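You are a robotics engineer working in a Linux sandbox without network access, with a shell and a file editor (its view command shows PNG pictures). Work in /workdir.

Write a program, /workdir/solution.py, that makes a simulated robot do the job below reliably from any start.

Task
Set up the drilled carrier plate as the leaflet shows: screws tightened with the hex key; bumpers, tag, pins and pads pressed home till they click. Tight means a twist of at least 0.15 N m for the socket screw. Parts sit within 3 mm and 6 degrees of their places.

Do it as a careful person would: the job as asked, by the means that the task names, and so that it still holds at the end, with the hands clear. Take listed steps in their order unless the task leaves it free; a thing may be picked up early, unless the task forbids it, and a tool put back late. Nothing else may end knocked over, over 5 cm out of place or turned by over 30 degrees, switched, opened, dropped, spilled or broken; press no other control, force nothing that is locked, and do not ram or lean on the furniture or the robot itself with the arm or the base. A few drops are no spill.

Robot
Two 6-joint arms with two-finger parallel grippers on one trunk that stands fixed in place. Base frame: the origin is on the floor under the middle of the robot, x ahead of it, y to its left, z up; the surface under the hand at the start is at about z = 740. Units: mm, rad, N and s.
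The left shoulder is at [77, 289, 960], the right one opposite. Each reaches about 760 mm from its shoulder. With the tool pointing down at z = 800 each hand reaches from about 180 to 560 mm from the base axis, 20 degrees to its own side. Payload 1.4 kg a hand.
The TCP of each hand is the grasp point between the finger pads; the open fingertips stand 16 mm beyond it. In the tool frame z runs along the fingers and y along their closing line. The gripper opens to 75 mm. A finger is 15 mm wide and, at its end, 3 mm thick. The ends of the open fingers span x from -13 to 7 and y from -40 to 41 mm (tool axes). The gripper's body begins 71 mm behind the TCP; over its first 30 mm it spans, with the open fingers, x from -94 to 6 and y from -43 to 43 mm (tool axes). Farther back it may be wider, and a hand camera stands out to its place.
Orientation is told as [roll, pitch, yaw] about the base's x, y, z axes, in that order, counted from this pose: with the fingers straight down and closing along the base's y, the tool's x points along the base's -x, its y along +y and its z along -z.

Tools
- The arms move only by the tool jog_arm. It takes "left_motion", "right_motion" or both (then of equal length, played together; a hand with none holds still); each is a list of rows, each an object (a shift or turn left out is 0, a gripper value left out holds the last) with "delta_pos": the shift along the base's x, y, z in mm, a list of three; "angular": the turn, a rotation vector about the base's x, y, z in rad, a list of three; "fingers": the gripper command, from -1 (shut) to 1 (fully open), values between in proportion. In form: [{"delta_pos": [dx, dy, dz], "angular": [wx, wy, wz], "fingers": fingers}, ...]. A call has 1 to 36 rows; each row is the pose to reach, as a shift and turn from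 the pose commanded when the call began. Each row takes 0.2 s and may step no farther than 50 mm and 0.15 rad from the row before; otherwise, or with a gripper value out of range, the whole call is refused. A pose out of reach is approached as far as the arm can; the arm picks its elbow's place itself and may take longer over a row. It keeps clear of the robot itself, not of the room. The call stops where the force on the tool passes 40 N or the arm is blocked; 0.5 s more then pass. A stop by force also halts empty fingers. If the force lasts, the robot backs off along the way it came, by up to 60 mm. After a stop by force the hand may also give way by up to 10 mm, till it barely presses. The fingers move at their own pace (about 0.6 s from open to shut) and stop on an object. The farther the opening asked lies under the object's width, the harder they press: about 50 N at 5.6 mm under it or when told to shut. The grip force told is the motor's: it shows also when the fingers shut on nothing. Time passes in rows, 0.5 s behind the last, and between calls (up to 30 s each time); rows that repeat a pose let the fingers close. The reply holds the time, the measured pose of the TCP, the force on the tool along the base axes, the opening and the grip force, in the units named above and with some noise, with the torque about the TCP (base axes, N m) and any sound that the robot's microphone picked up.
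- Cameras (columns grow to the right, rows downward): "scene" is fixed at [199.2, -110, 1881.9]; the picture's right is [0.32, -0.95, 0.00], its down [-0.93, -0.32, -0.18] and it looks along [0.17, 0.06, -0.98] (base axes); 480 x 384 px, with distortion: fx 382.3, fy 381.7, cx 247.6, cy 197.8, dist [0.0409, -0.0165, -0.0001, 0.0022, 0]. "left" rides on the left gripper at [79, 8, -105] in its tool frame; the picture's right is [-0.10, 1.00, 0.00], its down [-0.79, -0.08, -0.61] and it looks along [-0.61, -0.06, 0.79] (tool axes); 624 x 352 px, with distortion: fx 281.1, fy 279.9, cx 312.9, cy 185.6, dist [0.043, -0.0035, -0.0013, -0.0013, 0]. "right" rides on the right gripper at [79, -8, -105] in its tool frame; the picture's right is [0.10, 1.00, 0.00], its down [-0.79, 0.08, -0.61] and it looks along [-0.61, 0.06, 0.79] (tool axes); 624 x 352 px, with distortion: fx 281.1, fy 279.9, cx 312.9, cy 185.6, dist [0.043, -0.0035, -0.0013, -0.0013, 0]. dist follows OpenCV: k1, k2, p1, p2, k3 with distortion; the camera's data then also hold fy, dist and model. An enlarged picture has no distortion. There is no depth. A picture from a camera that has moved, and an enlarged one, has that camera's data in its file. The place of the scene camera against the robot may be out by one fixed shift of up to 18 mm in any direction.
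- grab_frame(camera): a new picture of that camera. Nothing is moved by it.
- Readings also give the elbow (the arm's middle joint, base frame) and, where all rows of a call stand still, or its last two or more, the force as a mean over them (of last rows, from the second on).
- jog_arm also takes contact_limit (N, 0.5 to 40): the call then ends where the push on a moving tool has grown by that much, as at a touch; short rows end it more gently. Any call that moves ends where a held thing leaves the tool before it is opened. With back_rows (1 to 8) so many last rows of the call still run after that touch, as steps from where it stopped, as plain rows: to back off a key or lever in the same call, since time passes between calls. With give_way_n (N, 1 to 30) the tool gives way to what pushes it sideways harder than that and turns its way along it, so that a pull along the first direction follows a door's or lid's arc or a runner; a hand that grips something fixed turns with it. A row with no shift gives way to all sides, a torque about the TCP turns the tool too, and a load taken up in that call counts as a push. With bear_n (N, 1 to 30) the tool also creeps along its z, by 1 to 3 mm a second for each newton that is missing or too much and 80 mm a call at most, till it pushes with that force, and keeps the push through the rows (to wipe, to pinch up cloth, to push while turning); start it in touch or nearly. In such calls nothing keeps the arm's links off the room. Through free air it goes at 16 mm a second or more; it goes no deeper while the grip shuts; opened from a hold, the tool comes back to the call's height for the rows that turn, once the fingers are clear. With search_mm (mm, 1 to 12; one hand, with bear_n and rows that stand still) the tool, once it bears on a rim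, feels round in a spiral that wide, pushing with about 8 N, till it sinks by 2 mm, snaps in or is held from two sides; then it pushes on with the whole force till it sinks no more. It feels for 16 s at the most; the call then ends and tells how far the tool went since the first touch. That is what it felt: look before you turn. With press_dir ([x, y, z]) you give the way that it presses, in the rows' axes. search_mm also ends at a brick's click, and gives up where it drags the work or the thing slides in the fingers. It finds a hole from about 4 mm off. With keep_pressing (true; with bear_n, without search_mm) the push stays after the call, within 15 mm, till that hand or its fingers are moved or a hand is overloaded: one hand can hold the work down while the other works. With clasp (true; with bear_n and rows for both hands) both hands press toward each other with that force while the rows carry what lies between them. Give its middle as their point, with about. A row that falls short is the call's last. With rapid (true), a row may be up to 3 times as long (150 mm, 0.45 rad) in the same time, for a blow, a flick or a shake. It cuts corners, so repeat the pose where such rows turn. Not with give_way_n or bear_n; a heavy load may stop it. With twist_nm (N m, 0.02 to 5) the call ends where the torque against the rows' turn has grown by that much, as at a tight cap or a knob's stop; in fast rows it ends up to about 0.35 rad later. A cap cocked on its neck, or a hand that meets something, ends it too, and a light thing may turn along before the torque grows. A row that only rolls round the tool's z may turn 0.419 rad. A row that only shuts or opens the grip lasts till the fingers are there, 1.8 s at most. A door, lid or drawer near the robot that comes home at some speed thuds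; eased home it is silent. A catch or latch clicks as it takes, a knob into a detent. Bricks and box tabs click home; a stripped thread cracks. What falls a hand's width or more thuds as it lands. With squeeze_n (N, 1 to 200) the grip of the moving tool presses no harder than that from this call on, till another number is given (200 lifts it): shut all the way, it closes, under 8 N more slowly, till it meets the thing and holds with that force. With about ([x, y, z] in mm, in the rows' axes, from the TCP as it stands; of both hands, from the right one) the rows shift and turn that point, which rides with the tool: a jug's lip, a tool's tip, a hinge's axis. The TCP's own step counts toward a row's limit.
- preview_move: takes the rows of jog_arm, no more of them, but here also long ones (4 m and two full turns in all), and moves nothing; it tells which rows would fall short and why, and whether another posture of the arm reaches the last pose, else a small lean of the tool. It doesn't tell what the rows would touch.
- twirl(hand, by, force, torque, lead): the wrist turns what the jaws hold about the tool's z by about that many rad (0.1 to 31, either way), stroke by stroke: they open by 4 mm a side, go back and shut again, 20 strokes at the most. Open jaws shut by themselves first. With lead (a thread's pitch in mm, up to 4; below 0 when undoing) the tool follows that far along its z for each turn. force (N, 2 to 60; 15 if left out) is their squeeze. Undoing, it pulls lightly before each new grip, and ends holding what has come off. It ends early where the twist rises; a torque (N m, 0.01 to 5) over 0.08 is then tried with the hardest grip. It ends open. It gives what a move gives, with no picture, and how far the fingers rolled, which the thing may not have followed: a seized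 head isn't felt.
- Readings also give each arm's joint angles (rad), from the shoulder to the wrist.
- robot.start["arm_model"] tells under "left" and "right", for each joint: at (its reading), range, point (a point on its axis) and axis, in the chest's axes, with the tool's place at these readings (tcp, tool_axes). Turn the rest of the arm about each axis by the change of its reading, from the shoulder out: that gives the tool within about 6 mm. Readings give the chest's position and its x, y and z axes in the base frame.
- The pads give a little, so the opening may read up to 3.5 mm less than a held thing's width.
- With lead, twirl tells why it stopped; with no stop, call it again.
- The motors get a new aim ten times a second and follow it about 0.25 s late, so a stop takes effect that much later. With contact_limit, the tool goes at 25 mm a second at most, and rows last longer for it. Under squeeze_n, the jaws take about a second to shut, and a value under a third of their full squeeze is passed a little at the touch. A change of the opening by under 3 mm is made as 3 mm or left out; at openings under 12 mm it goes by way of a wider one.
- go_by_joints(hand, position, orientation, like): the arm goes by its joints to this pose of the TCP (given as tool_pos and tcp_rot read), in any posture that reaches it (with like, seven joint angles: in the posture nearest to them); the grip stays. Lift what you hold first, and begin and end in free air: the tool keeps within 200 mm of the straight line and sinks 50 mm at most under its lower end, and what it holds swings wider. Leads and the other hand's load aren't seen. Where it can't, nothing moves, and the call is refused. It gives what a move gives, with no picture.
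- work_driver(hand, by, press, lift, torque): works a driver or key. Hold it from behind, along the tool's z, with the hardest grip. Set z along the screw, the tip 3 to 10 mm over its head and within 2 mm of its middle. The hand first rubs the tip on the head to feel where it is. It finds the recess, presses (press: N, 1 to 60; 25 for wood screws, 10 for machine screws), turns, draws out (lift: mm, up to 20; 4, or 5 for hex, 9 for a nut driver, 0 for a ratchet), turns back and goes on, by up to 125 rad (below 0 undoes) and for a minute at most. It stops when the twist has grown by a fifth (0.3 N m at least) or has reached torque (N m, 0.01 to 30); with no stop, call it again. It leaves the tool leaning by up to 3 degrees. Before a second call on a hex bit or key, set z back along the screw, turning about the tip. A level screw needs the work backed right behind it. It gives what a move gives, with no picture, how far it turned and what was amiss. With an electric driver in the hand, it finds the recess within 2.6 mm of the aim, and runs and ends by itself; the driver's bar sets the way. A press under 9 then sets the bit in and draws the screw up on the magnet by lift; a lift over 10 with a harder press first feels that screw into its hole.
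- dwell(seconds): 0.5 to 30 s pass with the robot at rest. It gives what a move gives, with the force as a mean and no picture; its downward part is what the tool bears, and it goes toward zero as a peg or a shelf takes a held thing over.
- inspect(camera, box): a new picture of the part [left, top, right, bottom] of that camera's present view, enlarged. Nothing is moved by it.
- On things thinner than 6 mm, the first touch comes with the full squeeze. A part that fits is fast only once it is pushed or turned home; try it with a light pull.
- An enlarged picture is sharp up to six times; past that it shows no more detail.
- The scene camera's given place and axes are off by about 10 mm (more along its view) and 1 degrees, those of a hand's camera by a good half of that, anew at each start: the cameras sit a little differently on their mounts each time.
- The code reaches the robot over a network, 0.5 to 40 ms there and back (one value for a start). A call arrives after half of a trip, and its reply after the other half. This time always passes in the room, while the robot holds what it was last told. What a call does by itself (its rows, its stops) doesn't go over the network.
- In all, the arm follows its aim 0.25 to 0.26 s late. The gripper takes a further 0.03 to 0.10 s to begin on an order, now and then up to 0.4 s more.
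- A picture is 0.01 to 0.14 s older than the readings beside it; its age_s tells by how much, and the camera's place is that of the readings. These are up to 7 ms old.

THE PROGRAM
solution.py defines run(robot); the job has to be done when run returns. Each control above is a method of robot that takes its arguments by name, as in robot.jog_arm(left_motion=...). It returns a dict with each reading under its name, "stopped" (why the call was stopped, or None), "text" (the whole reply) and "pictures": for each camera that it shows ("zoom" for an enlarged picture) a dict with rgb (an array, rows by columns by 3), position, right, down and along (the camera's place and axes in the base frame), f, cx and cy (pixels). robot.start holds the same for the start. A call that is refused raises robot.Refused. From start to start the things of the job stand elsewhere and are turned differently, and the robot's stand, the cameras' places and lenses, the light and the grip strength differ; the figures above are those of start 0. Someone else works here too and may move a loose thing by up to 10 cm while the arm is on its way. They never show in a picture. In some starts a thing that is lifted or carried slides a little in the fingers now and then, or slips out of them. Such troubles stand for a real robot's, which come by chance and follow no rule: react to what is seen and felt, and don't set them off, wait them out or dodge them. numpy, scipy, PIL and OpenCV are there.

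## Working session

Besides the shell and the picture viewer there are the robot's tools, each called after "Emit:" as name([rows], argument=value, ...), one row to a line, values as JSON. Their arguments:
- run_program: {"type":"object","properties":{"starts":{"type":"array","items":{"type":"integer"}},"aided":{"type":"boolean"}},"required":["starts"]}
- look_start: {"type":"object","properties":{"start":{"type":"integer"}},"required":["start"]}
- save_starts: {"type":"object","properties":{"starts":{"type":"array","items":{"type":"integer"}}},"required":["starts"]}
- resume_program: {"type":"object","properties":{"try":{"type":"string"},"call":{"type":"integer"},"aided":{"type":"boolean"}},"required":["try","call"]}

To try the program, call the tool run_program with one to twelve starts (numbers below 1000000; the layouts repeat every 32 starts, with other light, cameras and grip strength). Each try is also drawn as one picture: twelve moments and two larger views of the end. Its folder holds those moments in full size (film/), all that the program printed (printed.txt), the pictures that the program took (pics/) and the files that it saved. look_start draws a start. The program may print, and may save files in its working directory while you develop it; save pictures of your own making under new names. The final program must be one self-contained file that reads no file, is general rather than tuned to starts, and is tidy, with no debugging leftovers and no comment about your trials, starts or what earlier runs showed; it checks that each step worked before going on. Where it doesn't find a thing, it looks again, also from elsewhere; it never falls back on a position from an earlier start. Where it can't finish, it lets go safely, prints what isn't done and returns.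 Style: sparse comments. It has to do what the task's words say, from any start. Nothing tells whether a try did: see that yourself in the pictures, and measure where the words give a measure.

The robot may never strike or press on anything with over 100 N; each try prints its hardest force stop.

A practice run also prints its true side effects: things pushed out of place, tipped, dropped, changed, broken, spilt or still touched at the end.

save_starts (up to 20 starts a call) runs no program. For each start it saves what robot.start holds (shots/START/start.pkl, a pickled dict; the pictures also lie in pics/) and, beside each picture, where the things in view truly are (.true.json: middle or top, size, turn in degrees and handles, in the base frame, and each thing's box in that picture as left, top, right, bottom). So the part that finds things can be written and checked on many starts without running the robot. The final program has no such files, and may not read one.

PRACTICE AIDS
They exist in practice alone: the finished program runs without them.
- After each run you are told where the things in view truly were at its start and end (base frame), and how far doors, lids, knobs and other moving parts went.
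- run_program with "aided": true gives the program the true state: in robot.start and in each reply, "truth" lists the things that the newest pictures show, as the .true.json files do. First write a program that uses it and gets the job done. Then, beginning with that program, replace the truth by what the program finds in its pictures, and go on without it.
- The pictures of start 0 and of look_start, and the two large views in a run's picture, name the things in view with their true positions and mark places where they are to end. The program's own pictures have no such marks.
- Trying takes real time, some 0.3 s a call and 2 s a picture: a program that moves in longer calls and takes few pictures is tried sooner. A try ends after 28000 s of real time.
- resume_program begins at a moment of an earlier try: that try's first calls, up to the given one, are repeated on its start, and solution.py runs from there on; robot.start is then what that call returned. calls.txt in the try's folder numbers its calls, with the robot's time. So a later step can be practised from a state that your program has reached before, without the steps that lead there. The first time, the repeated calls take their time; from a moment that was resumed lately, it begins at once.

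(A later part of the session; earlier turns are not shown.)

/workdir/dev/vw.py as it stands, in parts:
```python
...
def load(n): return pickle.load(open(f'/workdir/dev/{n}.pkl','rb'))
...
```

```bash
cd /workdir; cat src/g_plan.py
```

```text
# ---------------------------------------------------------------- room for the hands

class Room:
    """Height maps of all that stands about, widened by growing margins."""
    CELL, CORNER, SIZE = 2.0, np.array([-100.0, -900]), (620, 900)
    WIDENING = (1, 2, 3, 5, 7, 10, 14)

    def __init__(self, world, *without):
        top = np.full(self.SIZE, 1000, np.float32)
        low, high = world.bench.kind.corners.min(0), world.bench.kind.corners.max(0)
        self.fill(top, box(low[0] - 400, high[0], low[1] - 300, high[1] + 55, 0, 150), world.bench.pose, 600)
        self.fill(top, box(low[0] - 400, high[0], low[1] - 45, high[1] + 55, -1, 0), world.bench.pose, 600)
        self.fill(top, box(-100, 170, -450, 450, 0, 870), np.eye(4))
        for base in BASES.values():
            self.fill(top, prism(circle(*base[:2], 70, 8), 0, 1050), np.eye(4))
        for shape, pose in [(PLATE, world.plate)] + [(thing.shape, thing.pose) for thing in world.things if thing not in without]:
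            for hull in shape.hulls:
                self.fill(top, hull, pose)
        maps = []
        for step in range(1, self.WIDENING[-1] + 1):
            top = cv2.dilate(top, cv2.getStructuringElement(cv2.MORPH_CROSS if step % 2 == 0 else cv2.MORPH_RECT, (3, 3)))
            maps += [top] * (step in self.WIDENING)
        self.maps = np.array(maps).ravel()

    def fill(self, top, hull, pose, carve=0):
        P = apply(pose, hull)
        first, last = (np.clip(np.int32((corner[:2] - self.CORNER) // self.CELL + extra), 0, self.SIZE)
                       for corner, extra in ((P.min(0), 0), (P.max(0), 1)))
        x, y = (self.CORNER[i] + self.CELL * (np.arange(first[i], last[i], dtype=np.float32) + 0.5) for i in (0, 1))
        above, below = np.float32(P[:, 2].max()), np.float32(0)
        for a, b, c, d in np.float32(planes(P)):
            z = (-d - a * x[:, None] - b * y) / (c if abs(c) > 0.02 else np.float32(0.02))
            above, below = (np.minimum(above, z), below) if c >= -0.02 else (above, np.maximum(below, z))
        patch = top[first[0]:last[0], first[1]:last[1]]
        patch[...] = np.where(above > np.maximum(below, P[:, 2].min()), above if carve else np.maximum(above, patch), patch)

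    def lack(self, tools, cloud, ease=0):
        """How far each tool pose would have to rise for the cloud to be clear; ease asks for more room."""
        points, grade = cloud
        level = np.minimum(np.array([0, 1, 3])[grade] + (0, 1, 2, 4)[ease], len(self.WIDENING) - 1)
        air = np.array([(1.2, 2.5, 6), (1.2, 3.5, 10), (1.2, 5, 15), (18, 20, 24)], np.float32)[ease, grade]
        P = np.float32(tools[:, :3, :3]) @ points.T + np.float32(tools[:, :3, 3:])
        i, j = (np.int32((P[:, k] - self.CORNER[k]) / self.CELL).clip(0, self.SIZE[k] - 1) for k in (0, 1))
        return (self.maps.take((level * self.SIZE[0] + i) * self.SIZE[1] + j) + air - P[:, 2]).max(1, initial=-99)


def make_hand_points():
    hand = make_hand(0)
    fine, coarse = hand.surface(7), hand.surface(20)
    return np.float32(np.vstack([fine[(fine[:, 2] > -25) | (fine[:, 0] > 20)], coarse[(coarse[:, 2] <= -25) & (coarse[:, 0] <= 20)]]))


HAND_POINTS = make_hand_points()


def hand_cloud(arm, width, loaded=False):
    """Points on the hand and on what it holds, each with a grade of how much room it needs."""
    points = HAND_POINTS[(HAND_POINTS[:, 1] != 0) | (HAND_POINTS[:, 2] < -72)]
    inner = HAND_POINTS[(HAND_POINTS[:, 1] == 0) & (HAND_POINTS[:, 2] >= -72)]
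    moving = np.sign(points[:, 1]) * ((points[:, 2] > -61) | (abs(points[:, 1]) == 31))
    points = np.vstack([points + np.outer(moving, EY) * width / 2, inner + EY * width / 2, inner - EY * width / 2])
    grade = np.int32(points[:, 2] < -5) + ((points[:, 2] < -45) & (points[:, 0] < 60))
    points = points * arm.mirror
    if loaded and arm.held:
        points = np.vstack([points, apply(arm.grip, arm.held.kind.corners)])
    return np.float32(points), np.r_[grade, np.zeros(len(points) - len(grade), int)]


def reach_cost(arm, tools):
    """Infinite where a pose, or the way up from it, is out of reach; else the more, the nearer the joints' limits."""
    slack = joint_slack(arm.rough(tools))
    return np.where((slack > 0.13) & (joint_slack(arm.rough(shift(0, 0, 30) @ tools)) > 0.05), 4 * np.maximum(0.42 - slack, 0), np.inf)


def pose_costs(arm, room, tools, widths, spare):
    """The cost of each tool pose (grasp by turn) with the fingers open by so much more than the grasp's width."""
    costs = reach_cost(arm, tools)
    for width in np.unique(widths):
        cloud = hand_cloud(arm, min(width + spare, 75))
        left = np.isfinite(costs) & (widths == width)[:, None]
        for ease, penalty in enumerate((np.inf, 1.2, 0.4)):
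            tight = room.lack(tools[left], cloud, ease) > 0
            costs[left] += np.where(tight, penalty, 0)
            left[left] = ~tight
    return costs


# ---------------------------------------------------------------- grasps and routes

FINGER_FACE = planes(np.array([(6, 16), (-6.5, 16), (7, -71), (-92, -71), (-88, -48), (-32, -14)]))
# For each kind, where it can be held: the width there, the zone along its axis, and heights within the zone.
ZONES = {SCREW: ((13, 25, 33, (28.5, 30.5, 33)), (7.8, 0, 25, (4, 9, 15))),
         TAG: ((28, 10, 22, (13, 16, 19)), (8, 0, 10, (0, 2))),
         BUMPER: ((28, 0, 18, (5, 7.5, 10, 13, 15.5)),),
         PAD: ((24, 0, 14, (4, 7.3, 9, 10.6, 12.5)),),
         THIN_PIN: ((20, 14.5, 54, (22, 34, 46)), (12, 55, 80, (66,))),
         THICK_PIN: ((24, 14.5, 54, (22, 34, 46)), (16, 55, 80, (66,))),
         SHORT_POST: ((20, 14.5, 44, (20, 29, 39)), (11.8, 1, 14.5, (5,))),
         TALL_POST: ((20, 14.5, 64, (23, 40, 56)),),
         GUIDE: ((49.6, 0, 17.7, (5, 7.5, 10, 12.5, 15)), (42, 0, 17.7, (7.3, 8.8, 10.2))),
         KEY: ((69.4, KEY_LENGTH - 18, KEY_LENGTH, (KEY_LENGTH - 9,)), (16, KEY_LENGTH - 18, KEY_LENGTH, (KEY_LENGTH - 9,)))}


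def off_finger(P):
    return (P[:, ::2] @ FINGER_FACE[:, :2].T + FINGER_FACE[:, 2]).max(1)


class Leg:
    """A stretch of a thing's route, in one hand. The grasp is the tool's pose in the thing's frame."""

    def __init__(self, arm, grasp, width, cost, take=None, before=None, leave=None, aloft=False):
        self.arm, self.grasp, self.width, self.cost = arm, grasp, width, cost
        self.take, self.before, self.leave, self.aloft = take, before, leave, aloft

    def chain(self):
        return (self.before.chain() if self.before else []) + [self]


@functools.lru_cache
def grasps(kind):
    found, points = [], kind.shape.surface(2.5)
    for zone, (width, z0, z1, heights) in enumerate(ZONES[kind]):
        across = zone and not kind.round
        axis = np.outer(np.arange(z0 + 0.25, z1, 0.5), EZ)
        for height, lean, depth in itertools.product(heights, np.radians([*range(-180, 180, 15), 38, 50, 55]), (10, 13, 15.5) if kind is SCREW else (10,)):
            R = rz(across * np.pi / 2) @ ry(-lean) @ DOWN
            grasp = frame(R, height * EZ - depth * R[:, 2])
            touch = 0.5 * np.sum(off_finger(apply(inv(grasp), axis)) < -0.3)
            body = apply(inv(grasp), points)
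            if touch < 5 or body[:, 2].min() < -55 or (off_finger(body[abs(body[:, 1]) > width / 2 + 0.3]) < 1.8).any():
                continue
            if kind is GUIDE and across and height - 6 * np.cos(lean) - 6 * abs(np.sin(lean)) > 2.4:
                continue
            found.append(Leg(None, grasp, width, 0.12 * max(0, 14 - touch) * kind.round + 0.015 * abs(height - kind.shape.middle[2]) +
                             0.1 * (depth - 10) + (1.5 if across and kind is GUIDE else 0.3 * zone)))
    return found


def spins(count):
    return np.array([frame(rz(a)) for a in np.arange(count) * 2 * np.pi / count])


def stack(legs):
    return np.array([leg.grasp for leg in legs]), np.array([leg.width for leg in legs]), np.array([leg.cost for leg in legs])


def stances(arm, room, kind, pose, legs, spare, exact=False):
    """For each leg, the cheapest tool pose at a thing in this pose, and its cost; exact keeps the grasp unturned."""
    grasp, widths, _ = stack(legs)
    tools = pose @ spins(24 if kind.round else 1 if exact else 2) @ grasp[:, None]
    costs = pose_costs(arm, room, tools, widths, spare)
    costs += 1.6 * (1 + tools[..., 2, 2]) + 4 * np.maximum(-tools[..., 2, 0] - 0.55, 0) + 0.25 * (1 + tools[..., 0, 0])
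    if abs(pose[2, 2]) < 0.9:
        costs += 6 * abs(tools[..., 2, 1])
    best = costs.argmin(1)
    return tools[np.arange(len(legs)), best], costs.min(1)


def pickups(arms, room, kind, pose, before=None, leave=None, cost=0):
    found = []
    for arm in arms:
        for option, tool, extra in zip(grasps(kind), *stances(arm, room, kind, pose, grasps(kind), 9)):
            if np.isfinite(extra):
                grasp = option.grasp if kind.round else inv(pose) @ tool
                found.append(Leg(arm, grasp, option.width, cost + option.cost + extra, tool, before, leave))
    return found


def setdowns(room, kind, pose, legs):
    """The legs that can put the thing in this pose, each as (cost, leg, tool pose)."""
    found = []
    for arm in dict.fromkeys(leg.arm for leg in legs):
        own = [leg for leg in legs if leg.arm is arm]
        found += [(leg.cost + extra, leg, tool) for leg, tool, extra in zip(own, *stances(arm, room, kind, pose, own, 7, True))]
    return sorted((option for option in found if np.isfinite(option[0])), key=lambda option: option[0])


def relays(world, arms, room, kind, legs):
    """The legs that follow from setting the thing down on a free spot."""
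    spots = np.mgrid[240:560:10, -160:161:10, 0:1].reshape(3, -1).T * 1.0
    floors = world.floor(spots[:, None] + np.c_[circle(0, 0, kind.shape.radius + 6, 8), np.zeros(8)])
    spots[:, 2] = floors[:, 0]
    free = room.lack(np.array([shift(spot) for spot in spots]), (np.float32(prism(circle(0, 0, kind.shape.radius, 8), 2, 2)), np.full(16, 2)), 1) < 10
    spots, found = spots[free & (np.ptp(floors, axis=1) == 0)], []
    for _ in range(5):
        if len(spots):
            spot = spots[np.argmin(norm(spots[:, :2] - (370, 0), axis=1))]
            spots = spots[norm(spots - spot, axis=1) > 60]
            for spin in spins(1 if kind.round else 8):
                pose = shift(spot) @ spin
                for cost, leg, tool in setdowns(room, kind, pose, legs)[:1]:
                    found += pickups(arms, room, kind, pose, leg, tool, cost + 2)
    return found


def meetings(kind):
    """Poses between the arms in which a thing can change hands, by direction of its axis and turn about it."""
    k = np.arange(40) + 0.5
    axes = [frame(rz(2.4 * i) @ ry(np.arccos(1 - i / 20))) for i in k]
    return np.array([shift(x, 0, z) @ R @ spins(8) @ shift(-kind.shape.middle * EZ) for x, z in ((340, 1000), (430, 960)) for R in axes])


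def meeting_costs(arm, room, poses, legs):
    tools = poses @ stack(legs)[0][:, None, None]
    slack = np.minimum(joint_slack(arm.rough(tools)), joint_slack(arm.rough(tools @ shift(0, 0, -45))) + 0.1)
    wrist = (tools @ (-44, 0, -166, 1))[..., :3]
    good = (slack > 0.25) & (wrist[..., 1] * np.sign(arm.base[1]) > 45) & (wrist[..., 2] > 930) & (wrist[..., 0] > 200)
    good &= (tools @ (90, 0, -120, 1))[..., 2] > 890
    looks_up = 0.79 * tools[..., 2, 2] - 0.61 * tools[..., 2, 0]
    return np.float32(np.where(good, 2 * np.maximum(0.6 - slack, 0) + 0.8 * (1 + looks_up), np.inf))


def handovers(arms, room, kind, legs, options):
    """The legs that follow from passing the thing to the other hand, which takes it by one of the options."""
    poses, found = meetings(kind), []
    for giver, taker in (arms, arms[::-1]):
        given = sorted((leg for leg in legs if leg.arm is giver), key=lambda leg: leg.cost)[:40]
        if not given or not options[taker]:
            continue
        give, take = meeting_costs(giver, room, poses, given), meeting_costs(taker, room, poses, options[taker])
        turns = np.arange(0, 8, 1 if kind.round else 4)
        for option, costs in zip(options[taker], take):
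            total = give[:, None] + np.stack([np.roll(costs, -turn, 1) for turn in turns])
            cheapest = total.min((2, 3)) + stack(given)[2][:, None]
            best = None
            for g, t in zip(*np.unravel_index(np.argsort(cheapest, axis=None), cheapest.shape)):
                if cheapest[g, t] >= (best[0] if best else np.inf):
                    break
                apart = hands_apart(given[g], taker, option, turns[t])
                cost = cheapest[g, t] + 0.3 * max(0, 9 - apart)
                if apart > 3 and (not best or cost < best[0]):
                    best = cost, g, t
            if best:
                cost, g, t = best
                pose = poses[np.unravel_index(total[g, t].argmin(), costs.shape)]
                grasp = spins(8)[turns[t]] @ option.grasp
                found.append(Leg(taker, grasp, option.width, cost + option.cost + 3, pose @ grasp, given[g], pose @ given[g].grasp, True))
    return found


def hands_apart(first, taker, second, turn):
    """The clearance between two hands on one thing, each part way open."""
    relative = inv(first.grasp) @ frame(rz(turn * np.pi / 4)) @ second.grasp
    if norm(relative[:3, 3]) < 9:
        return 0
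    least = np.inf
    for a, b, M, arm in ((first, second, relative, taker), (second, first, inv(relative), first.arm)):
        for spare in (0, 9):
            least = min(least, make_hand(a.width + 9 - spare).distance(apply(M, sparse_cloud(arm, b.width + spare)) * arm.mirror * (1, -1, 1)).min())
            if least < 3:
                return least
    return least


@functools.lru_cache(50)
def sparse_cloud(arm, width):
    points = hand_cloud(arm, width)[0]
    return points[np.unique(points // np.where(points[:, 2:] > -5, 1, np.where(points[:, 2:] > -45, 9, 30)), axis=0, return_index=True)[1]]


def plan_route(world, arms, thing, seats):
    """The cheapest way to bring the thing into one of the seats: its legs, the seat, and the last tool pose."""
    kind, room = thing.kind, Room(world, thing)
    legs = [Leg(arm, inv(arm.grip), arm.span, 0) for arm in arms if arm.held is thing] or pickups(arms, room, kind, thing.pose)
    for depth in range(3):
        ends = [(*end, seat) for seat in seats for end in setdowns(room, kind, seat.pose, legs)[:1]]
        if ends:
            cost, leg, tool, seat = min(ends, key=lambda end: end[0])
            return cost, leg.chain(), seat, tool
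        further = relays(world, arms, room, kind, legs) if legs and kind in (GUIDE, BUMPER, PAD) and depth < 2 else []
        if not further and depth < 2:
            options = {}
            for arm in arms:
                own = [Leg(arm, option.grasp, option.width, option.cost) for option in grasps(kind)]
                options[arm] = [leg for seat in seats for _, leg, _ in setdowns(room, kind, seat.pose, own)[:14]]
                options[arm] += [leg for leg in own if depth == 0 and round(12 * angle(leg.grasp[:3, 2], EZ) / np.pi) % 3 == 0]
            further = handovers(arms, room, kind, legs, options)
        legs = further
    return None


class Seat:
    """Where a part belongs: its pose there, and how far above that it first meets its counterpart."""

    def __init__(self, world, name, kind, x, y, z, entry, yaw=0.0):
        self.name, self.kind, self.entry, self.thing = name, kind, entry, None
        self.local = frame(rz(yaw), (x, y, z))
        self.pose = world.plate @ self.local


def make_steps(world):
    """The leaflet's steps, each a list of seats."""
    def hole(name, kind, depth):
        return Seat(world, name, kind, *HOLES[name][:2], -depth, depth)

    posts = {'D': SHORT_POST, 'E': SHORT_POST, 'A': TALL_POST, 'C': TALL_POST}
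    return [[Seat(world, name, GUIDE, 0, side * 123.3, 0, 11, side * np.pi / 2) for name, side in (('left', 1), ('right', -1))],
            [hole(name, SCREW, 0) for name in ('left', 'right')],
            [hole('tag', TAG, 10)] + [Seat(world, f'corner {i + 1}', BUMPER, x, y, 0, 13) for i, (x, y) in enumerate(STUDS)],
            [hole('thin', THIN_PIN, 14.5), hole('thick', THICK_PIN, 14.5)],
            [hole(name, kind, 14.5) for name, kind in posts.items()],
            [Seat(world, name, PAD, *HOLES[name][:2], kind.height - 22.5, 8) for name, kind in posts.items()]]
```

```bash
cd /workdir; cat src/h_moves.py src/i_hands.py; cat solution.py dev/lib.py dev/harness.py dev/drive.py dev/show.py dev/pfit.py
```

```text
# ---------------------------------------------------------------- moving about and looking round

def parked(arm):
    return arm.solve(arm.aimed(270, 1010, 0.6 * np.sign(arm.base[1]), 0))


def perch(arm, room, cloud, M, extra):
    """Poses that lead up from M until the hand is clear of everything, and then so many steps up and inward."""
    path = [M]
    while len(path) < 40:
        clear = room.lack(M[None], cloud, 3)[0] <= 0
        if clear and not extra:
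            break
        extra -= clear
        inward = unit((arm.base - M[:3, 3]) * (1, 1, 0))
        for pull in range(8 * (clear or len(path) > 8), 60, 4):
            up = shift(10 * EZ + pull * inward) @ M
            if joint_slack(arm.rough(up)) > 0.08 and room.lack(up[None], cloud)[0] <= max(0, room.lack(M[None], cloud)[0]):
                break
        else:
            break
        M = up
        path.append(M)
    return path


def free_path(arm, room, cloud, start, end):
    """Joint angles for a way between two poses that keeps clear of the room."""
    def clear(a, b):
        poses = np.array([arm.pose(q) for q in np.linspace(a, b, int(abs(a - b).max() / 0.05) + 3)])
        lack = room.lack(poses, cloud, 3)
        return lack.max() <= max(4, lack[0], lack[-1])

    for extra in (0, 2, 5, 9, 14):
        up, down = ([arm.solve(M) for M in perch(arm, room, cloud, pose, extra)] for pose in (start, end))
        middle = arm.solve(arm.aimed(300, 1000, (up[-1][0] + down[-1][0]) / 2, 0.1, (up[-1][5] + down[-1][5]) / -2))
        if clear(up[-1], down[-1]):
            return up[1:] + down[::-1]
        if extra > 2 and clear(up[-1], middle) and clear(middle, down[-1]):
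            return up[1:] + [middle] + down[::-1]
    raise Trouble('there is no free way for the arm')


class Worker:
    """Both arms, and what they know of the bench."""

    def __init__(self, robot):
        self.link = Link(robot)
        self.arms = [Arm(self.link, name) for name in BASES]
        self.world, self.rng = None, np.random.default_rng(0)

    def other(self, arm):
        return self.arms[arm is self.arms[0]]

    def travel(self, arm, M, width=None, alone=True):
        if alone:
            self.park(self.other(arm))
        start = arm.pose(arm.goal)
        arm.local = np.eye(4) if gap(start, M)[0] > 120 else arm.local
        cloud = hand_cloud(arm, max(arm.width(), width or 0), True)
        arm.follow(free_path(arm, Room(self.world, arm.held), cloud, arm.pose(arm.goal), M), width=width, step=35 if arm.held else 42, rest=2)

    def park(self, arm):
        if abs(arm.goal - parked(arm)).max() > 0.1:
            self.travel(arm, arm.pose(parked(arm)), alone=False)

    def calibration_poses(self, arm, plate):
        options = []
        for _ in range(400):
            spot = apply(plate, (0, self.rng.uniform(-90, 90), 0))
            tilt, side, roll = self.rng.uniform((-0.3, -0.3, -1.2), (0.7, 0.3, 1.2))
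            M = arm.viewing(spot, rz(heading(spot - arm.base)) @ ry(-tilt) @ rx(side) @ rz(roll) @ DOWN, self.rng.uniform(250, 330))
            if (joint_slack(arm.rough(M)) > 0.2 and 900 < M[2, 3] < 990 and 250 < M[0, 3] < plate[0, 3] + 30
                    and M[1, 3] * np.sign(arm.base[1]) > -130 and (M @ arm.eye)[0, 3] > 200):
                options.append(arm.rough(M))
        options = np.array(options).reshape(-1, 6)
        picks = [np.median(options, axis=0)]
        for _ in range(min(7, len(options))):
            picks.append(options[np.min([norm((options - q) * (1.5, 1, 1, 1, 1, 0.6), axis=1) for q in picks], axis=0).argmax()])
        return picks[1:]

    def survey(self):
        """Look over the bench, calibrate on the plate, and find the things."""
        views = []
        for arm in self.arms:
            arm.follow([parked(arm)], rest=2, width=75)
        for arm in self.arms:
            own, sure = [], arm.find_fingers()
            for radius, z, tilt, bearings in ((290, 950, -0.28, (0.5, 0.05, -0.4, -0.85)), (430, 950, 0.12, (-0.8, -0.4, 0, 0.4))):
                for bearing in bearings:
                    arm.follow([arm.solve(arm.aimed(radius, z, bearing * np.sign(arm.base[1]), tilt))], rest=2, step=45)
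                    sure = sure or arm.find_fingers()
                    own.append(arm.look())
            for view in own:
                arm.place(view)
            arm.wood, found = find_wood(own), find_plate(own)
            if not found or not sure:
                arm.follow([parked(arm)])
                raise Trouble(f'the {arm.name} camera does not find the plate or its own fingers')
            poses = self.calibration_poses(arm, level(found.pose, PLATE_TOP))
            while poses:
                arm.follow([poses.pop(int(np.argmin([abs(q - arm.goal).max() for q in poses])))], rest=2, step=45)
                own.append(arm.look())
            arm.follow([parked(arm)], step=45)
            views += own
        self.world = World(learn_arms(self.arms, views), views)
        self.stock_take(views)

    def look_at(self, spot, earlier=(), arms=None):
        """A picture of the spot from well above the things, from a side that the earlier views lack."""
        room, options = Room(self.world), []
        sides = [unit(view.pose[:3, 3] - spot) for view in earlier if norm(view.pose[:3, 3] - spot) < 330]
        for arm in arms or self.arms:
            if arm.held is None:
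                draws = self.rng.uniform((-0.6, -0.4, -1.6, 200, -0.4), (0.5, 0.4, 1.6, 380, 0.1), (300, 5))
                tools = np.array([arm.viewing(spot, rz(heading(spot - arm.base)) @ ry(-tilt) @ rx(side) @ rz(roll) @ DOWN, far, (0, up, 1))
                                  for tilt, side, roll, far, up in draws])
                good = (joint_slack(arm.rough(tools)) > 0.2) & (tools[:, 2, 3] > 880) & (tools[:, 1, 3] * np.sign(arm.base[1]) > -130)
                good[good] = room.lack(tools[good], hand_cloud(arm, 75), 3) < -15
                for M, far in zip(tools[good], draws[good, 3]):
                    side = unit((M @ arm.eye)[:3, 3] - spot)
                    cost = far / 150 - 2 * side[2] - 1.5 * min([0.6] + [angle(side, old) for old in sides]) + 0.25 * abs(arm.rough(M) - arm.goal).max()
                    options.append((cost, arm, M))
        if not options:
            return []
        _, arm, M = min(options, key=lambda option: option[0])
        self.travel(arm, M, 75)
        return [arm.look()]

    def look_round(self, views, count):
        """More pictures, of the stretches of the bench that the views show least."""
        world, grid = self.world, self.world.grid(25)[1:, 1:].reshape(-1, 3) + 15 * EZ
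        grid = grid[(grid[:, 0] > 190) & (np.min([norm((grid - base)[:, :2], axis=1) for base in BASES.values()], axis=0) < 760)]
        for thing in world.all(LEAFLET):
            at = apply(inv(thing.pose), grid)
            grid = grid[(at[:, 0] < -100) | (abs(at[:, 1]) > 230)]
        seen = sum((world.coverage(view, grid) for view in views), np.zeros(len(grid)))
        near = np.exp(-(norm(grid[:, None] - grid, axis=2) / 90) ** 2)
        for _ in range(count):
            i = np.argmax(near @ np.exp(-seen))
            new = self.look_at(grid[i], views)
            seen += 0.3 * near[i] + sum(world.coverage(view, grid) for view in new)
            views += new

    def stock_take(self, views):
        """Find every thing, looking again where one is missing or unsure."""
        world = self.world
        self.look_round(views, 5)
        for attempt in range(3):
            world.find_missing(views)
            unsure = [thing for thing in world.things if thing.fill < 0.66 - 0.12 * attempt]
            if attempt == 2 or not unsure and not world.missing():
                break
            for thing in sorted(unsure, key=lambda thing: thing.middle()[1])[:8]:
                views += self.look_at(thing.middle(), views)
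                world.things.remove(thing)
            self.look_round(views, 5 if len(world.missing()) > len(unsure) else 0)
        for arm in self.arms:
            self.park(arm)
        return views


# ---------------------------------------------------------------- picking up and measuring in the hand

def around(thing, pose, margin):
    corners = apply(pose, thing.kind.corners)
    return np.vstack([corners + margin * e for e in (EX, -EX, EY, -EY)])


class Handler(Worker):
    def opening(self, arm, room, tool, width):
        """The widest useful opening for which there is room."""
        for spare in (20, 14):
            if room.lack(tool[None], hand_cloud(arm, min(75, width + spare)), 1)[0] <= 0:
                return min(75, width + spare)
        return min(75, width + 9)

    def examine(self, arm, thing, doubt):
        """Measure a resting thing from close by; the arm's own height error is learnt with it."""
        view = arm.look(around(thing, thing.pose, 6 + 2 * doubt))
        note('view', view, 'examine', thing.kind.name, thing.pose)
        turn = 1e-3 if thing.kind.round and abs(thing.pose[2, 2]) > 0.999 else 0.03 * doubt
        found = fit(thing.shape, thing.pose, [(view, view.pose)], [doubt, doubt, 0.5 * doubt, 0.006, 0.006, turn], shift(thing.middle()),
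                    self.world.blockers(thing), colour=thing.kind.colour)
        note('examine', thing.kind.name, round(found.score, 2), found.count, apply(found.pose, thing.shape.middle) - thing.middle(), np.sqrt(np.diag(found.cov))[:3])
        if found.score < 0.3:
            return False
        middle, old = apply(found.pose, thing.shape.middle), thing.middle()
        spin = rz(rotvec(found.pose @ inv(thing.pose))[2])
        thing.pose = frame(spin, (*middle[:2], old[2])) @ shift(-old) @ thing.pose
        arm.local = shift(0, 0, old[2] - middle[2]) @ arm.local
        return True

    def pick(self, thing, leg):
        arm, room = leg.arm, Room(self.world, thing)
        grasp, opening = inv(thing.pose) @ leg.take, self.opening(arm, room, leg.take, leg.width)
        way = perch(arm, Room(self.world), hand_cloud(arm, opening), leg.take, 0)
        self.travel(arm, way[-1], opening)
        for doubt, stop in ((3.0, way[min(2, len(way) - 1)]), (1.2, leg.take)):
            if not self.examine(arm, thing, doubt):
                raise Trouble(f'the {thing.kind.name} is not where it was')
            goal = stop @ inv(leg.take) @ thing.pose @ grasp if stop is leg.take else shift(stop[:3, 3] - leg.take[:3, 3]) @ thing.pose @ grasp
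            arm.settle(shift(arm.pose(arm.goal)[:3, 3] * 0) @ arm.pose(arm.goal), 3)
            arm.line(goal, step=12)
        arm.settle(goal, 0.6, (0, 0, 10))
        note('view', arm.look(around(thing, thing.pose, 8)), 'open', thing.kind.name, thing.pose)
        before = arm.pose()
        arm.fingers(0)
        note('closed', arm.width(), leg.width, self.link.reply[arm.name + '_finger_force'], untwist(inv(before) @ arm.pose()), 'miss', untwist(inv(goal) @ before))
        if abs(arm.width() - leg.width + 1) > 3.5:
            arm.fingers(opening)
            raise Trouble(f'the fingers missed the {thing.kind.name}')
        arm.held, arm.grip, arm.span = thing, inv(before) @ thing.pose, leg.width
        note('view', arm.look(around(thing, thing.pose, 8)), 'shut', thing.kind.name, thing.pose)
        arm.line(shift(stop[:3, 3] * 0 + way[min(2, len(way) - 1)][:3, 3] - leg.take[:3, 3]) @ goal, step=10)
        self.check_grip(arm)

    def fit_held(self, arm, view, doubt):
        thing = arm.held
        found = fit(thing.shape, view.tool @ arm.grip, [(view, view.pose)], doubt * np.array([1, 0.3, 1, 0.006, 0.03, 0.006]),
                    view.tool @ shift(0, 0, 8), lambda view: [(view.hand, view.tool, 0.8)], colour=thing.kind.colour)
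        note('held', thing.kind.name, round(found.score, 2), found.count, untwist(shift(0, 0, -8) @ inv(view.tool) @ found.pose @ inv(arm.grip) @ shift(0, 0, 8)) * (1, 1, 1, 57, 57, 57), np.sqrt(np.diag(found.cov))[:3])
        if found.score > 0.25:
            arm.grip = inv(view.tool) @ found.pose
        return found.score > 0.25

    def check_grip(self, arm):
        view = arm.look(around(arm.held, arm.pose() @ arm.grip, 6))
        note('view', view, 'lifted', arm.held.kind.name, view.tool @ arm.grip)
        return self.fit_held(arm, view, 1.5)

    def sight(self, arm, seat, doubt):
        """Measure the plate and the held part from where the hand is."""
        spot = apply(seat.pose, (0, 0, seat.entry))
        wide = arm.look()
        close = arm.look(np.vstack([around(arm.held, arm.pose() @ arm.grip, 6), spot + box(-16, 16, -16, 16, 0, 0)]))
        note('view', wide, 'wide', seat.name, wide.tool @ arm.grip)
        note('view', close, 'close', arm.held.kind.name, close.tool @ arm.grip)
        self.fit_held(arm, close, 0.5 * doubt)
        others = self.world.blockers(arm.held)
        found = fit(PLATE, self.world.plate, [(view, view.pose) for view in (wide, close)], [doubt] * 3 + [0.004 * doubt] * 3, shift(spot),
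                    lambda view: [b for b in others(view) if b[0] is not PLATE] + [(arm.held.shape, view.tool @ arm.grip, 0.8)])
        note('plate', round(found.score, 2), found.count, untwist(shift(-spot) @ found.pose @ inv(self.world.plate) @ shift(spot)) * (1, 1, 1, 57, 57, 57), np.sqrt(np.diag(found.cov))[:3])
        if found.score > 0.35:
            arm.local = self.world.plate @ inv(found.pose) @ arm.local
        return found.score > 0.35

    def aim(self, arm, seat, tool, rise):
        """The tool pose, turned like the given one, that holds the part so far above its seat."""
        pose = seat.pose
        if arm.held.kind.round:
            spin = inv(pose) @ tool @ arm.grip
            pose = pose @ frame(rz(np.arctan2(spin[1, 0] - spin[0, 1], spin[0, 0] + spin[1, 1])))
        return shift(0, 0, rise) @ pose @ inv(arm.grip)
import sys
sys.path.insert(0,'/workdir/dev')
from harness import *
exec(open('/workdir/dev/drive.py').read())
import glob,os,pickle,time,json,sys
for _f in sorted(glob.glob('/workdir/src/*.py')): exec(compile(open(_f).read(),_f,'exec'))
from vw import sheet,load
np.set_printoptions(precision=2,suppress=True,linewidth=200)
def draw(view,C,items,scale=2,blockers=(),im=None,crop=None):
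    if im is None: im=cv2.resize((255*(view.rgb/255.)**.7).astype('u1'),None,fx=scale,fy=scale,interpolation=cv2.INTER_CUBIC)
    for it in items:
        sh,M=it[:2];col=it[2] if len(it)>2 else (255,0,255)
        rows=visible_edges(sh,M,view,C,blockers)
        for u in (view.project(apply(inv(C)@M,rows[:,:3]))+.5)*scale-.5: cv2.circle(im,(int(u[0]*16),int(u[1]*16)),12,col,-1,cv2.LINE_AA,4)
    return im
def readtool(r,h): return frame(Rotation.from_euler('xyz',r[h+'_tcp_rot']).as_matrix()@DOWN,r[h+'_tool_pos'])
class FakeRobot:
    class Refused(Exception): pass
    def __init__(s,n): s.start=pickle.load(open(f'/workdir/shots/{n%32}/start.pkl','rb'))
def load_survey(n,drop=(0,9,10,19)):
    d=pickle.load(open(f'/workdir/dev/sv/{n}.pkl','rb'));link=Link(FakeRobot(n));arms=[Arm(link,h) for h in BASES];views=[]
    for a in arms: a.eye,a.mount=d['eye'][a.name]
    for i,v in enumerate(d['views']):
        if i in drop: continue
        T=v['told'];w=View(dict(rgb=v['rgb'],f=v['f'][0],fy=v['f'][1],cx=v['c'][0]+.5,cy=v['c'][1]+.5,dist=v['dist'],right=T[:3,0],down=T[:3,1],along=T[:3,2],position=T[:3,3]));w.joints,w.tag,w.name=v['joints'],v['tag'],v['name'];w.arm=arms[v['name']=='right'];w.hand=make_hand(75.);w.arm.place(w);views.append(w)
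    if "errors" in d and len(d["errors"][0])==len(ERROR_DOUBT):
        for a,e in zip(arms,d['errors']): a.errors=e
        for w in views: w.arm.place(w)
    return arms,views,d
def truth(n):
    T=[]
    for c in ('scene','left','right'):
        for t in json.load(open(f'/workdir/shots/{n%32}/pics/000_{c}.true.json'))['things']:
            if not any(u['name']==t['name'] and u['centre']==t['centre'] for u in T): T.append(t)
    return T
LAYOUTS=[n for n in range(32) if os.path.exists(f'/workdir/dev/sv/{n}.pkl')]
def ortho(views,plate,z,x0,x1,y0,y1,res,grid=50):
    X,Y=np.meshgrid(np.arange(x1,x0,-1/res),np.arange(y1,y0,-1/res),indexing='ij')
    P=apply(plate,np.stack([X,Y,0*X+z-768],-1));out=np.zeros((*X.shape,3),'u1');best=np.zeros(X.shape)
    for v in views:
        Q=apply(inv(v.pose),P);uv=v.project(Q);m=np.zeros(v.size[::-1],'u1')
        for h in v.hand.hulls[:5]: cv2.fillConvexPoly(m,cv2.convexHull(v.project(apply(inv(v.pose)@v.tool,h)).astype('i4')),1)
        m=cv2.dilate(m,np.ones((9,9),'u1'))
        d=P-v.pose[:3,3];w=(-d[...,2]/norm(d,axis=-1))*(Q[...,2]>20)*v.inside(uv,2)*(1-cv2.remap(m,uv.astype('f4'),None,cv2.INTER_NEAREST))
        k=w>best;best[k]=w[k];out[k]=cv2.remap(v.rgb,uv.astype('f4'),None,cv2.INTER_CUBIC)[k]
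    for g in range(-1000,1000,grid):
        L=14 if g%(2*grid)==0 else 6
        cv2.line(out,(0,int((x1-g)*res)),(L,int((x1-g)*res)),(255,255,0));cv2.line(out,(int((y1-g)*res),0),(int((y1-g)*res),L),(255,255,0))
        if L>6:
            cv2.putText(out,str(g),(16,int((x1-g)*res)+4),0,.4,(255,255,0));cv2.putText(out,str(g),(int((y1-g)*res)-12,26),0,.4,(255,255,0))
    return out
TRUE={'end guide':GUIDE,'socket screw':SCREW,'round data tag':TAG,'corner bumper':BUMPER,'thin locating pin':THIN_PIN,'thick locating pin':THICK_PIN,'short rest post':SHORT_POST,'tall rest post':TALL_POST,'rest pad':PAD}
def gauge(plate): return plate@inv(shift(*(plate[:2,3]/50).round()*50,768))
def mask_of(v,items,solid=None):
    m=np.zeros(v.size[::-1],'u1')
    for sh,M in items:
        for h in sh.hulls[:solid]:
            P=apply(inv(v.pose)@M,h)
            if P[:,2].min()>5: cv2.fillConvexPoly(m,cv2.convexHull((v.project(P).clip(-3000,3000)*8).astype('i4')),1,8,3)
    return m
VIEWS=[]
def note(*a):
    if a[0]=='view':
        v=a[1];v.info=a[2:];v.local=v.arm.local;VIEWS.append(v)
    else: print(*[np.round(x,2) if isinstance(x,(float,np.ndarray)) else x for x in a],file=NOTEFILE[0],flush=True)
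NOTEFILE=[sys.stdout]
import lib,io
from lib import *
KINDS={k.name:k for k in (LEAFLET,TRAY,RACK,BLOCK,KEY,*PARTS)}
class P(pickle.Pickler):
    def persistent_id(s,o):
        if isinstance(o,Kind) and o.name in KINDS: return ('k',o.name)
        if isinstance(o,Shape):
            for k in KINDS.values():
                if o is k.shape: return ('s',k.name)
        if isinstance(o,Spy): return ('r','')
class U(pickle.Unpickler):
    def persistent_load(s,i): return KINDS[i[1]] if i[0]=='k' else KINDS[i[1]].shape if i[0]=='s' else s.robot
class Spy:
    def __init__(s,robot): s.robot,s.start,s.Refused,s.n,s.log=robot,robot.start,robot.Refused,0,open('log.txt','w');NOTEFILE[0]=s.log
    def __getattr__(s,name):
        def f(**a):
            t0=time.time();r=getattr(s.robot,name)(**a);s.n+=1
            extra=r['text'] if name not in('jog_arm','inspect','grab_frame') or r.get('stopped') or any(w in r['text'].lower() for w in('click','thud','crack','heard','sound','short')) else ''
            extra=' | '.join(l for l in extra.split('\n') if not l.startswith(('left_','right_','chest','t:')))
            print(s.n,name,r.get('t'),{k:(len(v) if 'motion' in k else v) for k,v in a.items()},extra[:400],file=s.log,flush=True);return r
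        return f
def startno(): return int(os.getcwd().split('start')[-1].split('_')[0])
def checkpoint(job,tag=''):
    spy=job.link.robot;os.makedirs('/workdir/dev/ck',exist_ok=True)
    job.link.reply={k:v for k,v in job.link.reply.items() if k not in('pictures','truth')}
    with open(f"/workdir/dev/ck/{startno()}_{job.link.reply['t']:.1f}.pkl",'wb') as f: P(f).dump((job,spy.n))
    print(f"CK {tag} call {spy.n} t {job.link.reply['t']:.1f} cpu {time.process_time():.0f}",flush=True)
def load_ck(path,robot=None):
    with open(path,'rb') as f: u=U(f);u.robot=robot;return u.load()
def restore(robot):
    spy=Spy(robot)
    if robot.start['t']==0: return None,spy
    c=min(glob.glob(f'/workdir/dev/ck/{startno()}_*.pkl'),key=lambda p:(round(abs(float(p.split('_')[-1][:-4])-robot.start['t']),1),-os.path.getmtime(p)))
    job,spy.n=load_ck(c,spy);print('resumed',os.path.basename(c),'at',robot.start['t']);job.link.reply=robot.start if 'left_tool_pos' in robot.start else job.link.reply
    return job,spy
def keep(views,name):
    pickle.dump([{k:v for k,v in w.__dict__.items() if k not in('arm','hand','tones')}|dict(name=w.arm.name,eye=w.arm.eye,wood=w.arm.wood,width=2*w.hand.hulls[0][0,1]) for w in views],open(name,'wb'))
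def kept(name):
    out=[]
    for d in pickle.load(open(name,'rb')):
        v=View.__new__(View);v.__dict__.update(d);v.hand=make_hand(d['width']);v.arm=type('A',(),dict(wood=d['wood'],name=d['name'],eye=d['eye']));out.append(v)
    return out
def check_world(W,n):
    G=inv(gauge(W.plate));msg=[]
    for t in truth(n):
        k=TRUE[t['name']];c=[(norm(apply(G,x.middle())-t['centre']),i,x) for i,x in enumerate(W.all(k))]
        if not c or min(c)[0]>8: msg.append(f"MISS {k.name} {t['centre']} {min(c)[0] if c else 0:.0f}");continue
        e,_,x=min(c);tilt=np.degrees(angle(x.pose[:3,2],EZ))
        if abs(tilt-t['tilt'])>9: msg.append(f"tilt {k.name} {tilt:.0f}/{t['tilt']}")
        elif k is GUIDE and abs(wrap(heading((G@x.pose)[:3,0])-np.radians(t['yaw'])))>.15: msg.append(f"yaw {np.degrees(heading((G@x.pose)[:3,0])):.0f}/{t['yaw']}")
    return msg+[f'count {k.name} {len(W.all(k))}' for k in (LEAFLET,TRAY,RACK,BLOCK,KEY,*PARTS) if len(W.all(k))!=k.count]
def state(job,arm,seat,tag):
    rel=inv(seat.pose)@arm.pose()@arm.grip;r=job.link.reply
    note(tag,rel[:3,3],np.degrees(rel[:2,2]),'F',np.array(r[arm.name+'_wrist_force']),'w',arm.width())
    return rel[2,3]
def run(robot):
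    job,spy=restore(robot)
    if job is None:
        job=Handler(spy);job.survey();print(check_world(job.world,startno()),[(x.kind.name,round(x.fill,2)) for x in job.world.things if x.fill<.55]);checkpoint(job,'survey')
    W=job.world;steps=make_steps(W)
    for seat in [steps[0][1],steps[2][0],steps[2][4],steps[3][0],steps[4][0],steps[4][2],steps[5][0]]:
      try:
        plans=[(p,t) for t in W.all(seat.kind) if not t.home for p in [plan_route(W,job.arms,t,[seat])] if p and len(p[1])==1]
        if not plans: print('no direct plan',seat.name,seat.kind.name);continue
        (cost,legs,_,tool),thing=min(plans,key=lambda p:p[0][0]);arm=legs[0].arm
        note('=====',seat.name,seat.kind.name,arm.name,'lean',np.degrees(angle(tool[:3,2],-EZ)),cost)
        job.pick(thing,legs[0])
        job.travel(arm,job.aim(arm,seat,tool,seat.entry+14))
        job.sight(arm,seat,2.)
        tip=arm.grip[:3,3]
        for k in range(2):
            M=job.aim(arm,seat,tool,seat.entry+2.5);arm.line(M,step=8) if k==0 else 0;ok=arm.settle(M,.4,tip);state(job,arm,seat,f'settled {ok}')
            if k==0: job.sight(arm,seat,.8)
        arm.line(job.aim(arm,seat,tool,seat.entry-3),step=3);z=state(job,arm,seat,'line')
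        job.link.heard=''
        for F in (3,3,6,10,15,20,25,30):
            arm.bear(job.aim(arm,seat,tool,max(z,0)),-F*EZ,tip,rest=2);z=state(job,arm,seat,f'F{F}')
            if F in (6,) or 'click' in job.link.heard: note('view',arm.look(around(thing,arm.pose()@arm.grip,14)),'press',thing.kind.name,arm.pose()@arm.grip)
            if 'click' in job.link.heard or (seat.kind is GUIDE and F>=10): break
        arm.bear(job.aim(arm,seat,tool,max(z,0)),-1*EZ,tip,rest=2);z=state(job,arm,seat,'off')
        note('view',arm.look(),'wide seated',thing.kind.name,arm.pose()@arm.grip);note('view',arm.look(around(thing,arm.pose()@arm.grip,14)),'seated',thing.kind.name,arm.pose()@arm.grip)
        M=arm.pose();arm.fingers(arm.span+8);state(job,arm,seat,'open');arm.held=None;thing.pose,thing.home=seat.pose,True
        arm.line(shift(0,0,25)@arm.pose(arm.goal),step=8)
        note('view',arm.look(around(thing,thing.pose,14)),'after',thing.kind.name,thing.pose)
      except Trouble as e:
        print('trouble',seat.name,seat.kind.name,e);break
    keep(VIEWS,f'/workdir/dev/ins{startno()}.pkl');checkpoint(job,'end')
from harness import *
vs=kept(sys.argv[1]);sel=sys.argv[2:];ims=[]
for i,v in enumerate(vs):
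    if sel and str(i) not in sel and v.info[0] not in sel and v.info[1] not in sel: continue
    items=[(KINDS[v.info[1]].shape,v.info[2])] if v.info[1] in KINDS else []
    im=draw(v,v.pose,items,1,[(v.hand,v.tool,.5)]);cv2.putText(im,f'{i} {v.info[0]}',(5,20),0,.6,(255,255,0));ims.append(im)
sheet(ims,4 if len(ims)>9 else 3,.75 if len(ims)>9 else 1)
from lib import *
def pfit(build,p0,sd,shots,reach=(8,5,3,2,1.5,1.5),blockers=()):
    p=np.array(p0,float);sd=np.array(sd,float)
    for r in reach:
        sh,M=build(p);A=[];b=[];W=[]
        alts=[build(p+1e-5*sd[k]*np.eye(len(p))[k]) for k in range(len(p))]
        for v,C in shots:
            eye=apply(inv(M),C[:3,3]);rows=sh.edges(eye);P=apply(inv(C)@M,rows[:,:3])
            ok=(P[:,2]>20)&v.inside(v.project(P),4)
            for o,N,g in [(sh,M,-.35),*([(v.hand,v.tool,2)] if hasattr(v,'tool') else []),*blockers]: ok&=~o.hides(apply(inv(N),C[:3,3]),apply(inv(N)@M,rows[:,:3]),g)
            if ok.sum()<8: continue
            alt=[a.edges(apply(inv(N),C[:3,3])) for a,N in alts]
            if any(len(a)!=len(rows) for a in alt): continue
            rows=rows[ok];uv=v.project(P[ok]);al=v.project(P[ok]+.05*rows[:,3:6]@(inv(C)@M)[:3,:3].T)-uv;ac=unit(al)[:,::-1]*(1,-1)
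            J=np.stack([((v.project(apply(inv(C)@N,a[ok,:3]))-uv)*ac).sum(1)/1e-5 for a,(_,N) in zip(alt,alts)],1)
            _,where,st,w,blur=find_edges(rows,M,v,C,M,np.diag([r*r]*3+[0]*3))
            sc=v.f[0]/P[ok,2];like=st*np.exp(-.5*(where/(r*sc[:,None]+.5))**2);k=like.argmax(1);i=np.arange(len(k))
            A.append(J/sc[:,None]);b.append(where[i,k]/sc);W.append(like[i,k]*w)
        A,b,W=map(np.concatenate,(A,b,W));cov=np.linalg.inv((A.T*W)@A+np.eye(len(p)))
        p=p+sd*(cov@((A.T*W)@b))
    return p,np.sqrt(np.diag(cov))*sd,W.mean()
```

```bash
cd /workdir; python3 -c "
import json
d=json.load(open('shots/0/pics/000_scene.true.json'))
print(d.keys())
for t in d['things'][:16]: print(t)
for k in d:
    if k!='things': print(k,d[k])
"; grep -v "jog_arm.*} $\|inspect\|grab_frame" runs/014_start0/log.txt | cut -c1-200 | head -50
```

```text
dict_keys(['time_s', 'things'])
{'name': 'tall rest post', 'centre': [414.0, 237.0, 776.0], 'size': [20.0, 20.0, 73.0], 'yaw': -124.0, 'tilt': 0, 'foot_top_z': [740.0, 813.0]}
{'name': 'tall rest post', 'centre': [291.0, 165.0, 776.0], 'size': [20.0, 20.0, 73.0], 'yaw': 169.0, 'tilt': 0, 'foot_top_z': [740.0, 813.0], 'box': [170, 204, 180, 214]}
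{'name': 'short rest post', 'centre': [289.0, 355.0, 766.0], 'size': [20.0, 20.0, 53.0], 'yaw': 116.0, 'tilt': 0, 'foot_top_z': [740.0, 793.0]}
{'name': 'short rest post', 'centre': [275.0, 302.0, 766.0], 'size': [20.0, 20.0, 53.0], 'yaw': -35.0, 'tilt': 0, 'foot_top_z': [740.0, 793.0], 'box': [126, 196, 135, 204]}
{'name': 'end guide', 'centre': [464.0, -449.0, 749.0], 'size': [42.0, 50.0, 18.0], 'yaw': -19.0, 'tilt': 0, 'foot_top_z': [740.0, 758.0], 'box': [380, 211, 404, 232]}
{'name': 'end guide', 'centre': [655.0, -388.0, 749.0], 'size': [42.0, 50.0, 18.0], 'yaw': 153.0, 'tilt': 0, 'foot_top_z': [740.0, 758.0], 'box': [378, 147, 399, 167]}
{'name': 'rest pad', 'centre': [597.0, -49.0, 747.0], 'size': [24.0, 24.0, 15.0], 'yaw': 4.0, 'tilt': 0, 'foot_top_z': [740.0, 755.0], 'box': [272, 136, 280, 145]}
{'name': 'rest pad', 'centre': [496.0, -141.0, 747.0], 'size': [24.0, 24.0, 15.0], 'yaw': 92.0, 'tilt': 0, 'foot_top_z': [740.0, 755.0], 'box': [291, 175, 299, 184]}
{'name': 'rest pad', 'centre': [340.0, -182.0, 755.0], 'size': [24.0, 24.0, 15.0], 'yaw': 68.0, 'tilt': 0, 'foot_top_z': [748.0, 763.0], 'box': [289, 228, 298, 236]}
{'name': 'rest pad', 'centre': [280.0, -227.0, 747.0], 'size': [24.0, 24.0, 15.0], 'yaw': -113.0, 'tilt': 0, 'foot_top_z': [740.0, 755.0], 'box': [297, 253, 306, 261]}
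{'name': 'thin locating pin', 'centre': [407.0, 338.0, 792.0], 'size': [20.0, 20.0, 90.0], 'yaw': -89.0, 'tilt': 0, 'foot_top_z': [747.0, 837.0]}
{'name': 'thick locating pin', 'centre': [350.0, 500.0, 752.0], 'size': [24.0, 24.0, 90.0], 'yaw': 113.0, 'tilt': 90, 'foot_top_z': [740.0, 764.0], 'box': [65, 153, 96, 163]}
{'name': 'round data tag', 'centre': [442.0, 457.0, 751.0], 'size': [28.0, 28.0, 23.0], 'yaw': 156.0, 'tilt': 0, 'foot_top_z': [740.0, 763.0], 'box': [100, 130, 110, 140]}
{'name': 'corner bumper', 'centre': [413.0, -359.0, 757.0], 'size': [28.0, 28.0, 18.0], 'yaw': 11.0, 'tilt': 0, 'foot_top_z': [748.0, 766.0], 'box': [353, 222, 364, 233]}
{'name': 'corner bumper', 'centre': [498.0, -195.0, 749.0], 'size': [28.0, 28.0, 18.0], 'yaw': 140.0, 'tilt': 0, 'foot_top_z': [740.0, 758.0], 'box': [307, 179, 318, 189]}
{'name': 'corner bumper', 'centre': [572.0, -209.0, 749.0], 'size': [28.0, 28.0, 18.0], 'yaw': -111.0, 'tilt': 0, 'foot_top_z': [740.0, 758.0], 'box': [319, 158, 329, 168]}
time_s 0.0
===== right end guide right lean 30.0 1.29
examine end guide 0.69 169 [-1.34 -0.33  2.54] [0.17 0.12 0.14]
examine end guide 0.68 169 [ 0.15 -1.72  1.24] [0.18 0.12 0.14]
closed 49.4 49.6 49.7 [ 0.02  1.15  0.59 -0.01 -0.    0.  ] miss [-0.97  0.05 -0.96 -0.    0.   -0.  ]
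held end guide 0.69 149 [ 0.56 -0.03  0.82  0.05  1.18 -0.17] [0.14 0.11 0.23]
held end guide 0.66 149 [ 0.11  0.02 -0.11  0.01 -0.01 -0.02] [0.14 0.09 0.22]
plate 0.61 715 [0.13 1.8  0.77 0.02 0.03 0.3 ] [0.06 0.12 0.09]
settled False [ 0.48  0.66 13.59] [-0.02 -0.05] F [-1.3 -0.7 -0.2] w 49.4
held end guide 0.67 149 [-0.07 -0.    0.07 -0.    0.03 -0.01] [0.12 0.07 0.19]
plate 0.6 653 [ 0.55 -1.23 -0.09 -0.   -0.02 -0.2 ] [0.06 0.11 0.08]
settled False [ 0.09 -0.35 13.37] [-0.11  0.15] F [-1.1 -0.7 -1.2] w 49.4
line [-0.41 -0.94 10.57] [-0.04 -0.09] F [1.  0.3 3.3] w 49.4
F3 [ 0.03 -1.08  9.98] [-0.16  0.04] F [-2.4  0.   3.4] w 49.4
F3 [ 0.09 -0.88 10.08] [-0.05  0.05] F [-0.4 -1.1  5.1] w 49.4
F6 [ 0.25 -1.16  9.48] [-0.22  0.04] F [ 0.1 -0.2  6.8] w 49.4
F10 [ 1.63 -0.97  8.7 ] [-0.45  0.12] F [ 0.2  0.1 12.2] w 49.4
off [-0.12 -0.65 10.37] [-0.04 -0.05] F [-0.8 -0.4  2. ] w 49.4
open [ 0.18 -0.78 10.18] [-0.05  0.05] F [-1.1 -0.8  0.2] w 57.4
===== tag tag left lean 0.0 0.78
examine tag 0.86 173 [ 0.27 -0.15  1.91] [0.24 0.07 0.32]
examine tag 0.86 173 [-0.8   0.62 -0.02] [0.21 0.07 0.29]
closed 26.6 28 50.4 [ 0.2  -0.11  0.36 -0.    0.   -0.  ] miss [-0.06 -0.27 -0.47 -0.   -0.01 -0.  ]
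held tag 0.87 140 [-0.98 -0.19 -0.71  0.15  0.34 -0.  ] [0.28 0.07 0.38]
held tag 0.9 140 [-0.03 -0.01  0.03  0.06  0.08 -0.  ] [0.26 0.07 0.35]
plate 0.69 736 [ 0.74 -0.61  0.08  0.05 -0.1   0.05] [0.06 0.08 0.09]
settled False [-0.4   0.59 11.24] [-0.01 -0.05] F [-0.2 -0.2  0. ] w 26.6
held tag 0.89 140 [ 0.01 -0.   -0.01  0.   -0.02  0.  ] [0.18 0.06 0.24]
plate 0.69 697 [-0.01 -0.05 -0.2  -0.04  0.07 -0.04] [0.06 0.08 0.09]
settled False [-1.12 -0.23 12.02] [0.06 0.01] F [-3.2  3.   0.1] w 26.6
line [-0.42  0.29  9.64] [-0.05  0.01] F [ 0.5 -0.4  2. ] w 26.6
F3 [-0.21  0.34  8.61] [-0.06 -0.1 ] F [1.5 0.2 3.6] w 26.6
F3 [-0.47  0.14  8.38] [ 0.06 -0.11] F [-1.3  0.6  2.6] w 26.6
F6 [-0.34  0.07  6.51] [-0.17 -0.2 ] F [-0.4  0.6  4.5] w 26.6
F10 [-0.53  0.52  4.87] [-0.12 -0.32] F [-0.7  0.9  9.6] w 26.6
175 jog_arm 283.7 {'left_motion': 3} left joints allow a turn about the tool's z of: [2.618, -1.571] | heard: snap
F15 [ 0.02  1.34 -0.21] [-0.23 -0.31] F [-0.5  0.8 13. ] w 26.6
F20 [ 0.05  1.75 -0.61] [-0.23 -0.31] F [-0.8 -0.7 20.4] w 26.6
F25 [-0.67  1.14 -1.02] [-0.23 -0.37] F [-1.4  0.8 25.8] w 26.6
F30 [-0.91  2.12 -2.38] [-0.07 -0.49] F [-0.9  0.3 30.1] w 26.6
off [-0.62 -0.19  0.37] [ 0.   -0.04] F [0.1 1.2 2.2] w 26.6
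open [-0.71  0.16 -1.88] [-0.11  0.08] F [0.3 0.3 0.9] w 36.5
===== corner 4 bumper right lean 0.0 0.02
examine bumper 0.85 112 [ 1.72  1.5  -0.71] [0.19 0.05 0.32]
examine bumper 0.86 112 [-0.01 -0.16  0.07] [0.16 0.05 0.28]
closed 22.4 28 50.0 [ 0.38 -0.49  1.09  0.01  0.   -0.  ] miss [ 0.05  0.02 -0.88 -0.   -0.   -0.  ]
```

```bash
cd /workdir/dev; export OMP_NUM_THREADS=1 OPENBLAS_NUM_THREADS=1; python3 show.py ins0.pkl 1 3 4 5 7 9 10 11 12; cat vw.py
```

```text
import cv2,numpy as np,pickle
def load(n): return pickle.load(open(f'/workdir/dev/{n}.pkl','rb'))
def sheet(ims,cols=2,scale=1.,out='/workdir/v/a.png',gain=1.):
    ims=[i['rgb'] if isinstance(i,dict) else i for i in ims]
    ims=[cv2.resize(np.ascontiguousarray(i),None,fx=scale,fy=scale,interpolation=cv2.INTER_CUBIC if scale>1 else cv2.INTER_AREA) for i in ims]
    H=max(i.shape[0] for i in ims);W=max(i.shape[1] for i in ims);rows=-(-len(ims)//cols)
    S=np.zeros((rows*H,cols*W,3),np.uint8)
    for k,i in enumerate(ims):
        if i.ndim==2: i=np.dstack([i]*3)
        S[k//cols*H:k//cols*H+i.shape[0],k%cols*W:k%cols*W+i.shape[1]]=i
    if gain!=1: S=(255*(S/255.)**(1/gain)).astype(np.uint8)
    cv2.imwrite(out,S[...,::-1])
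```

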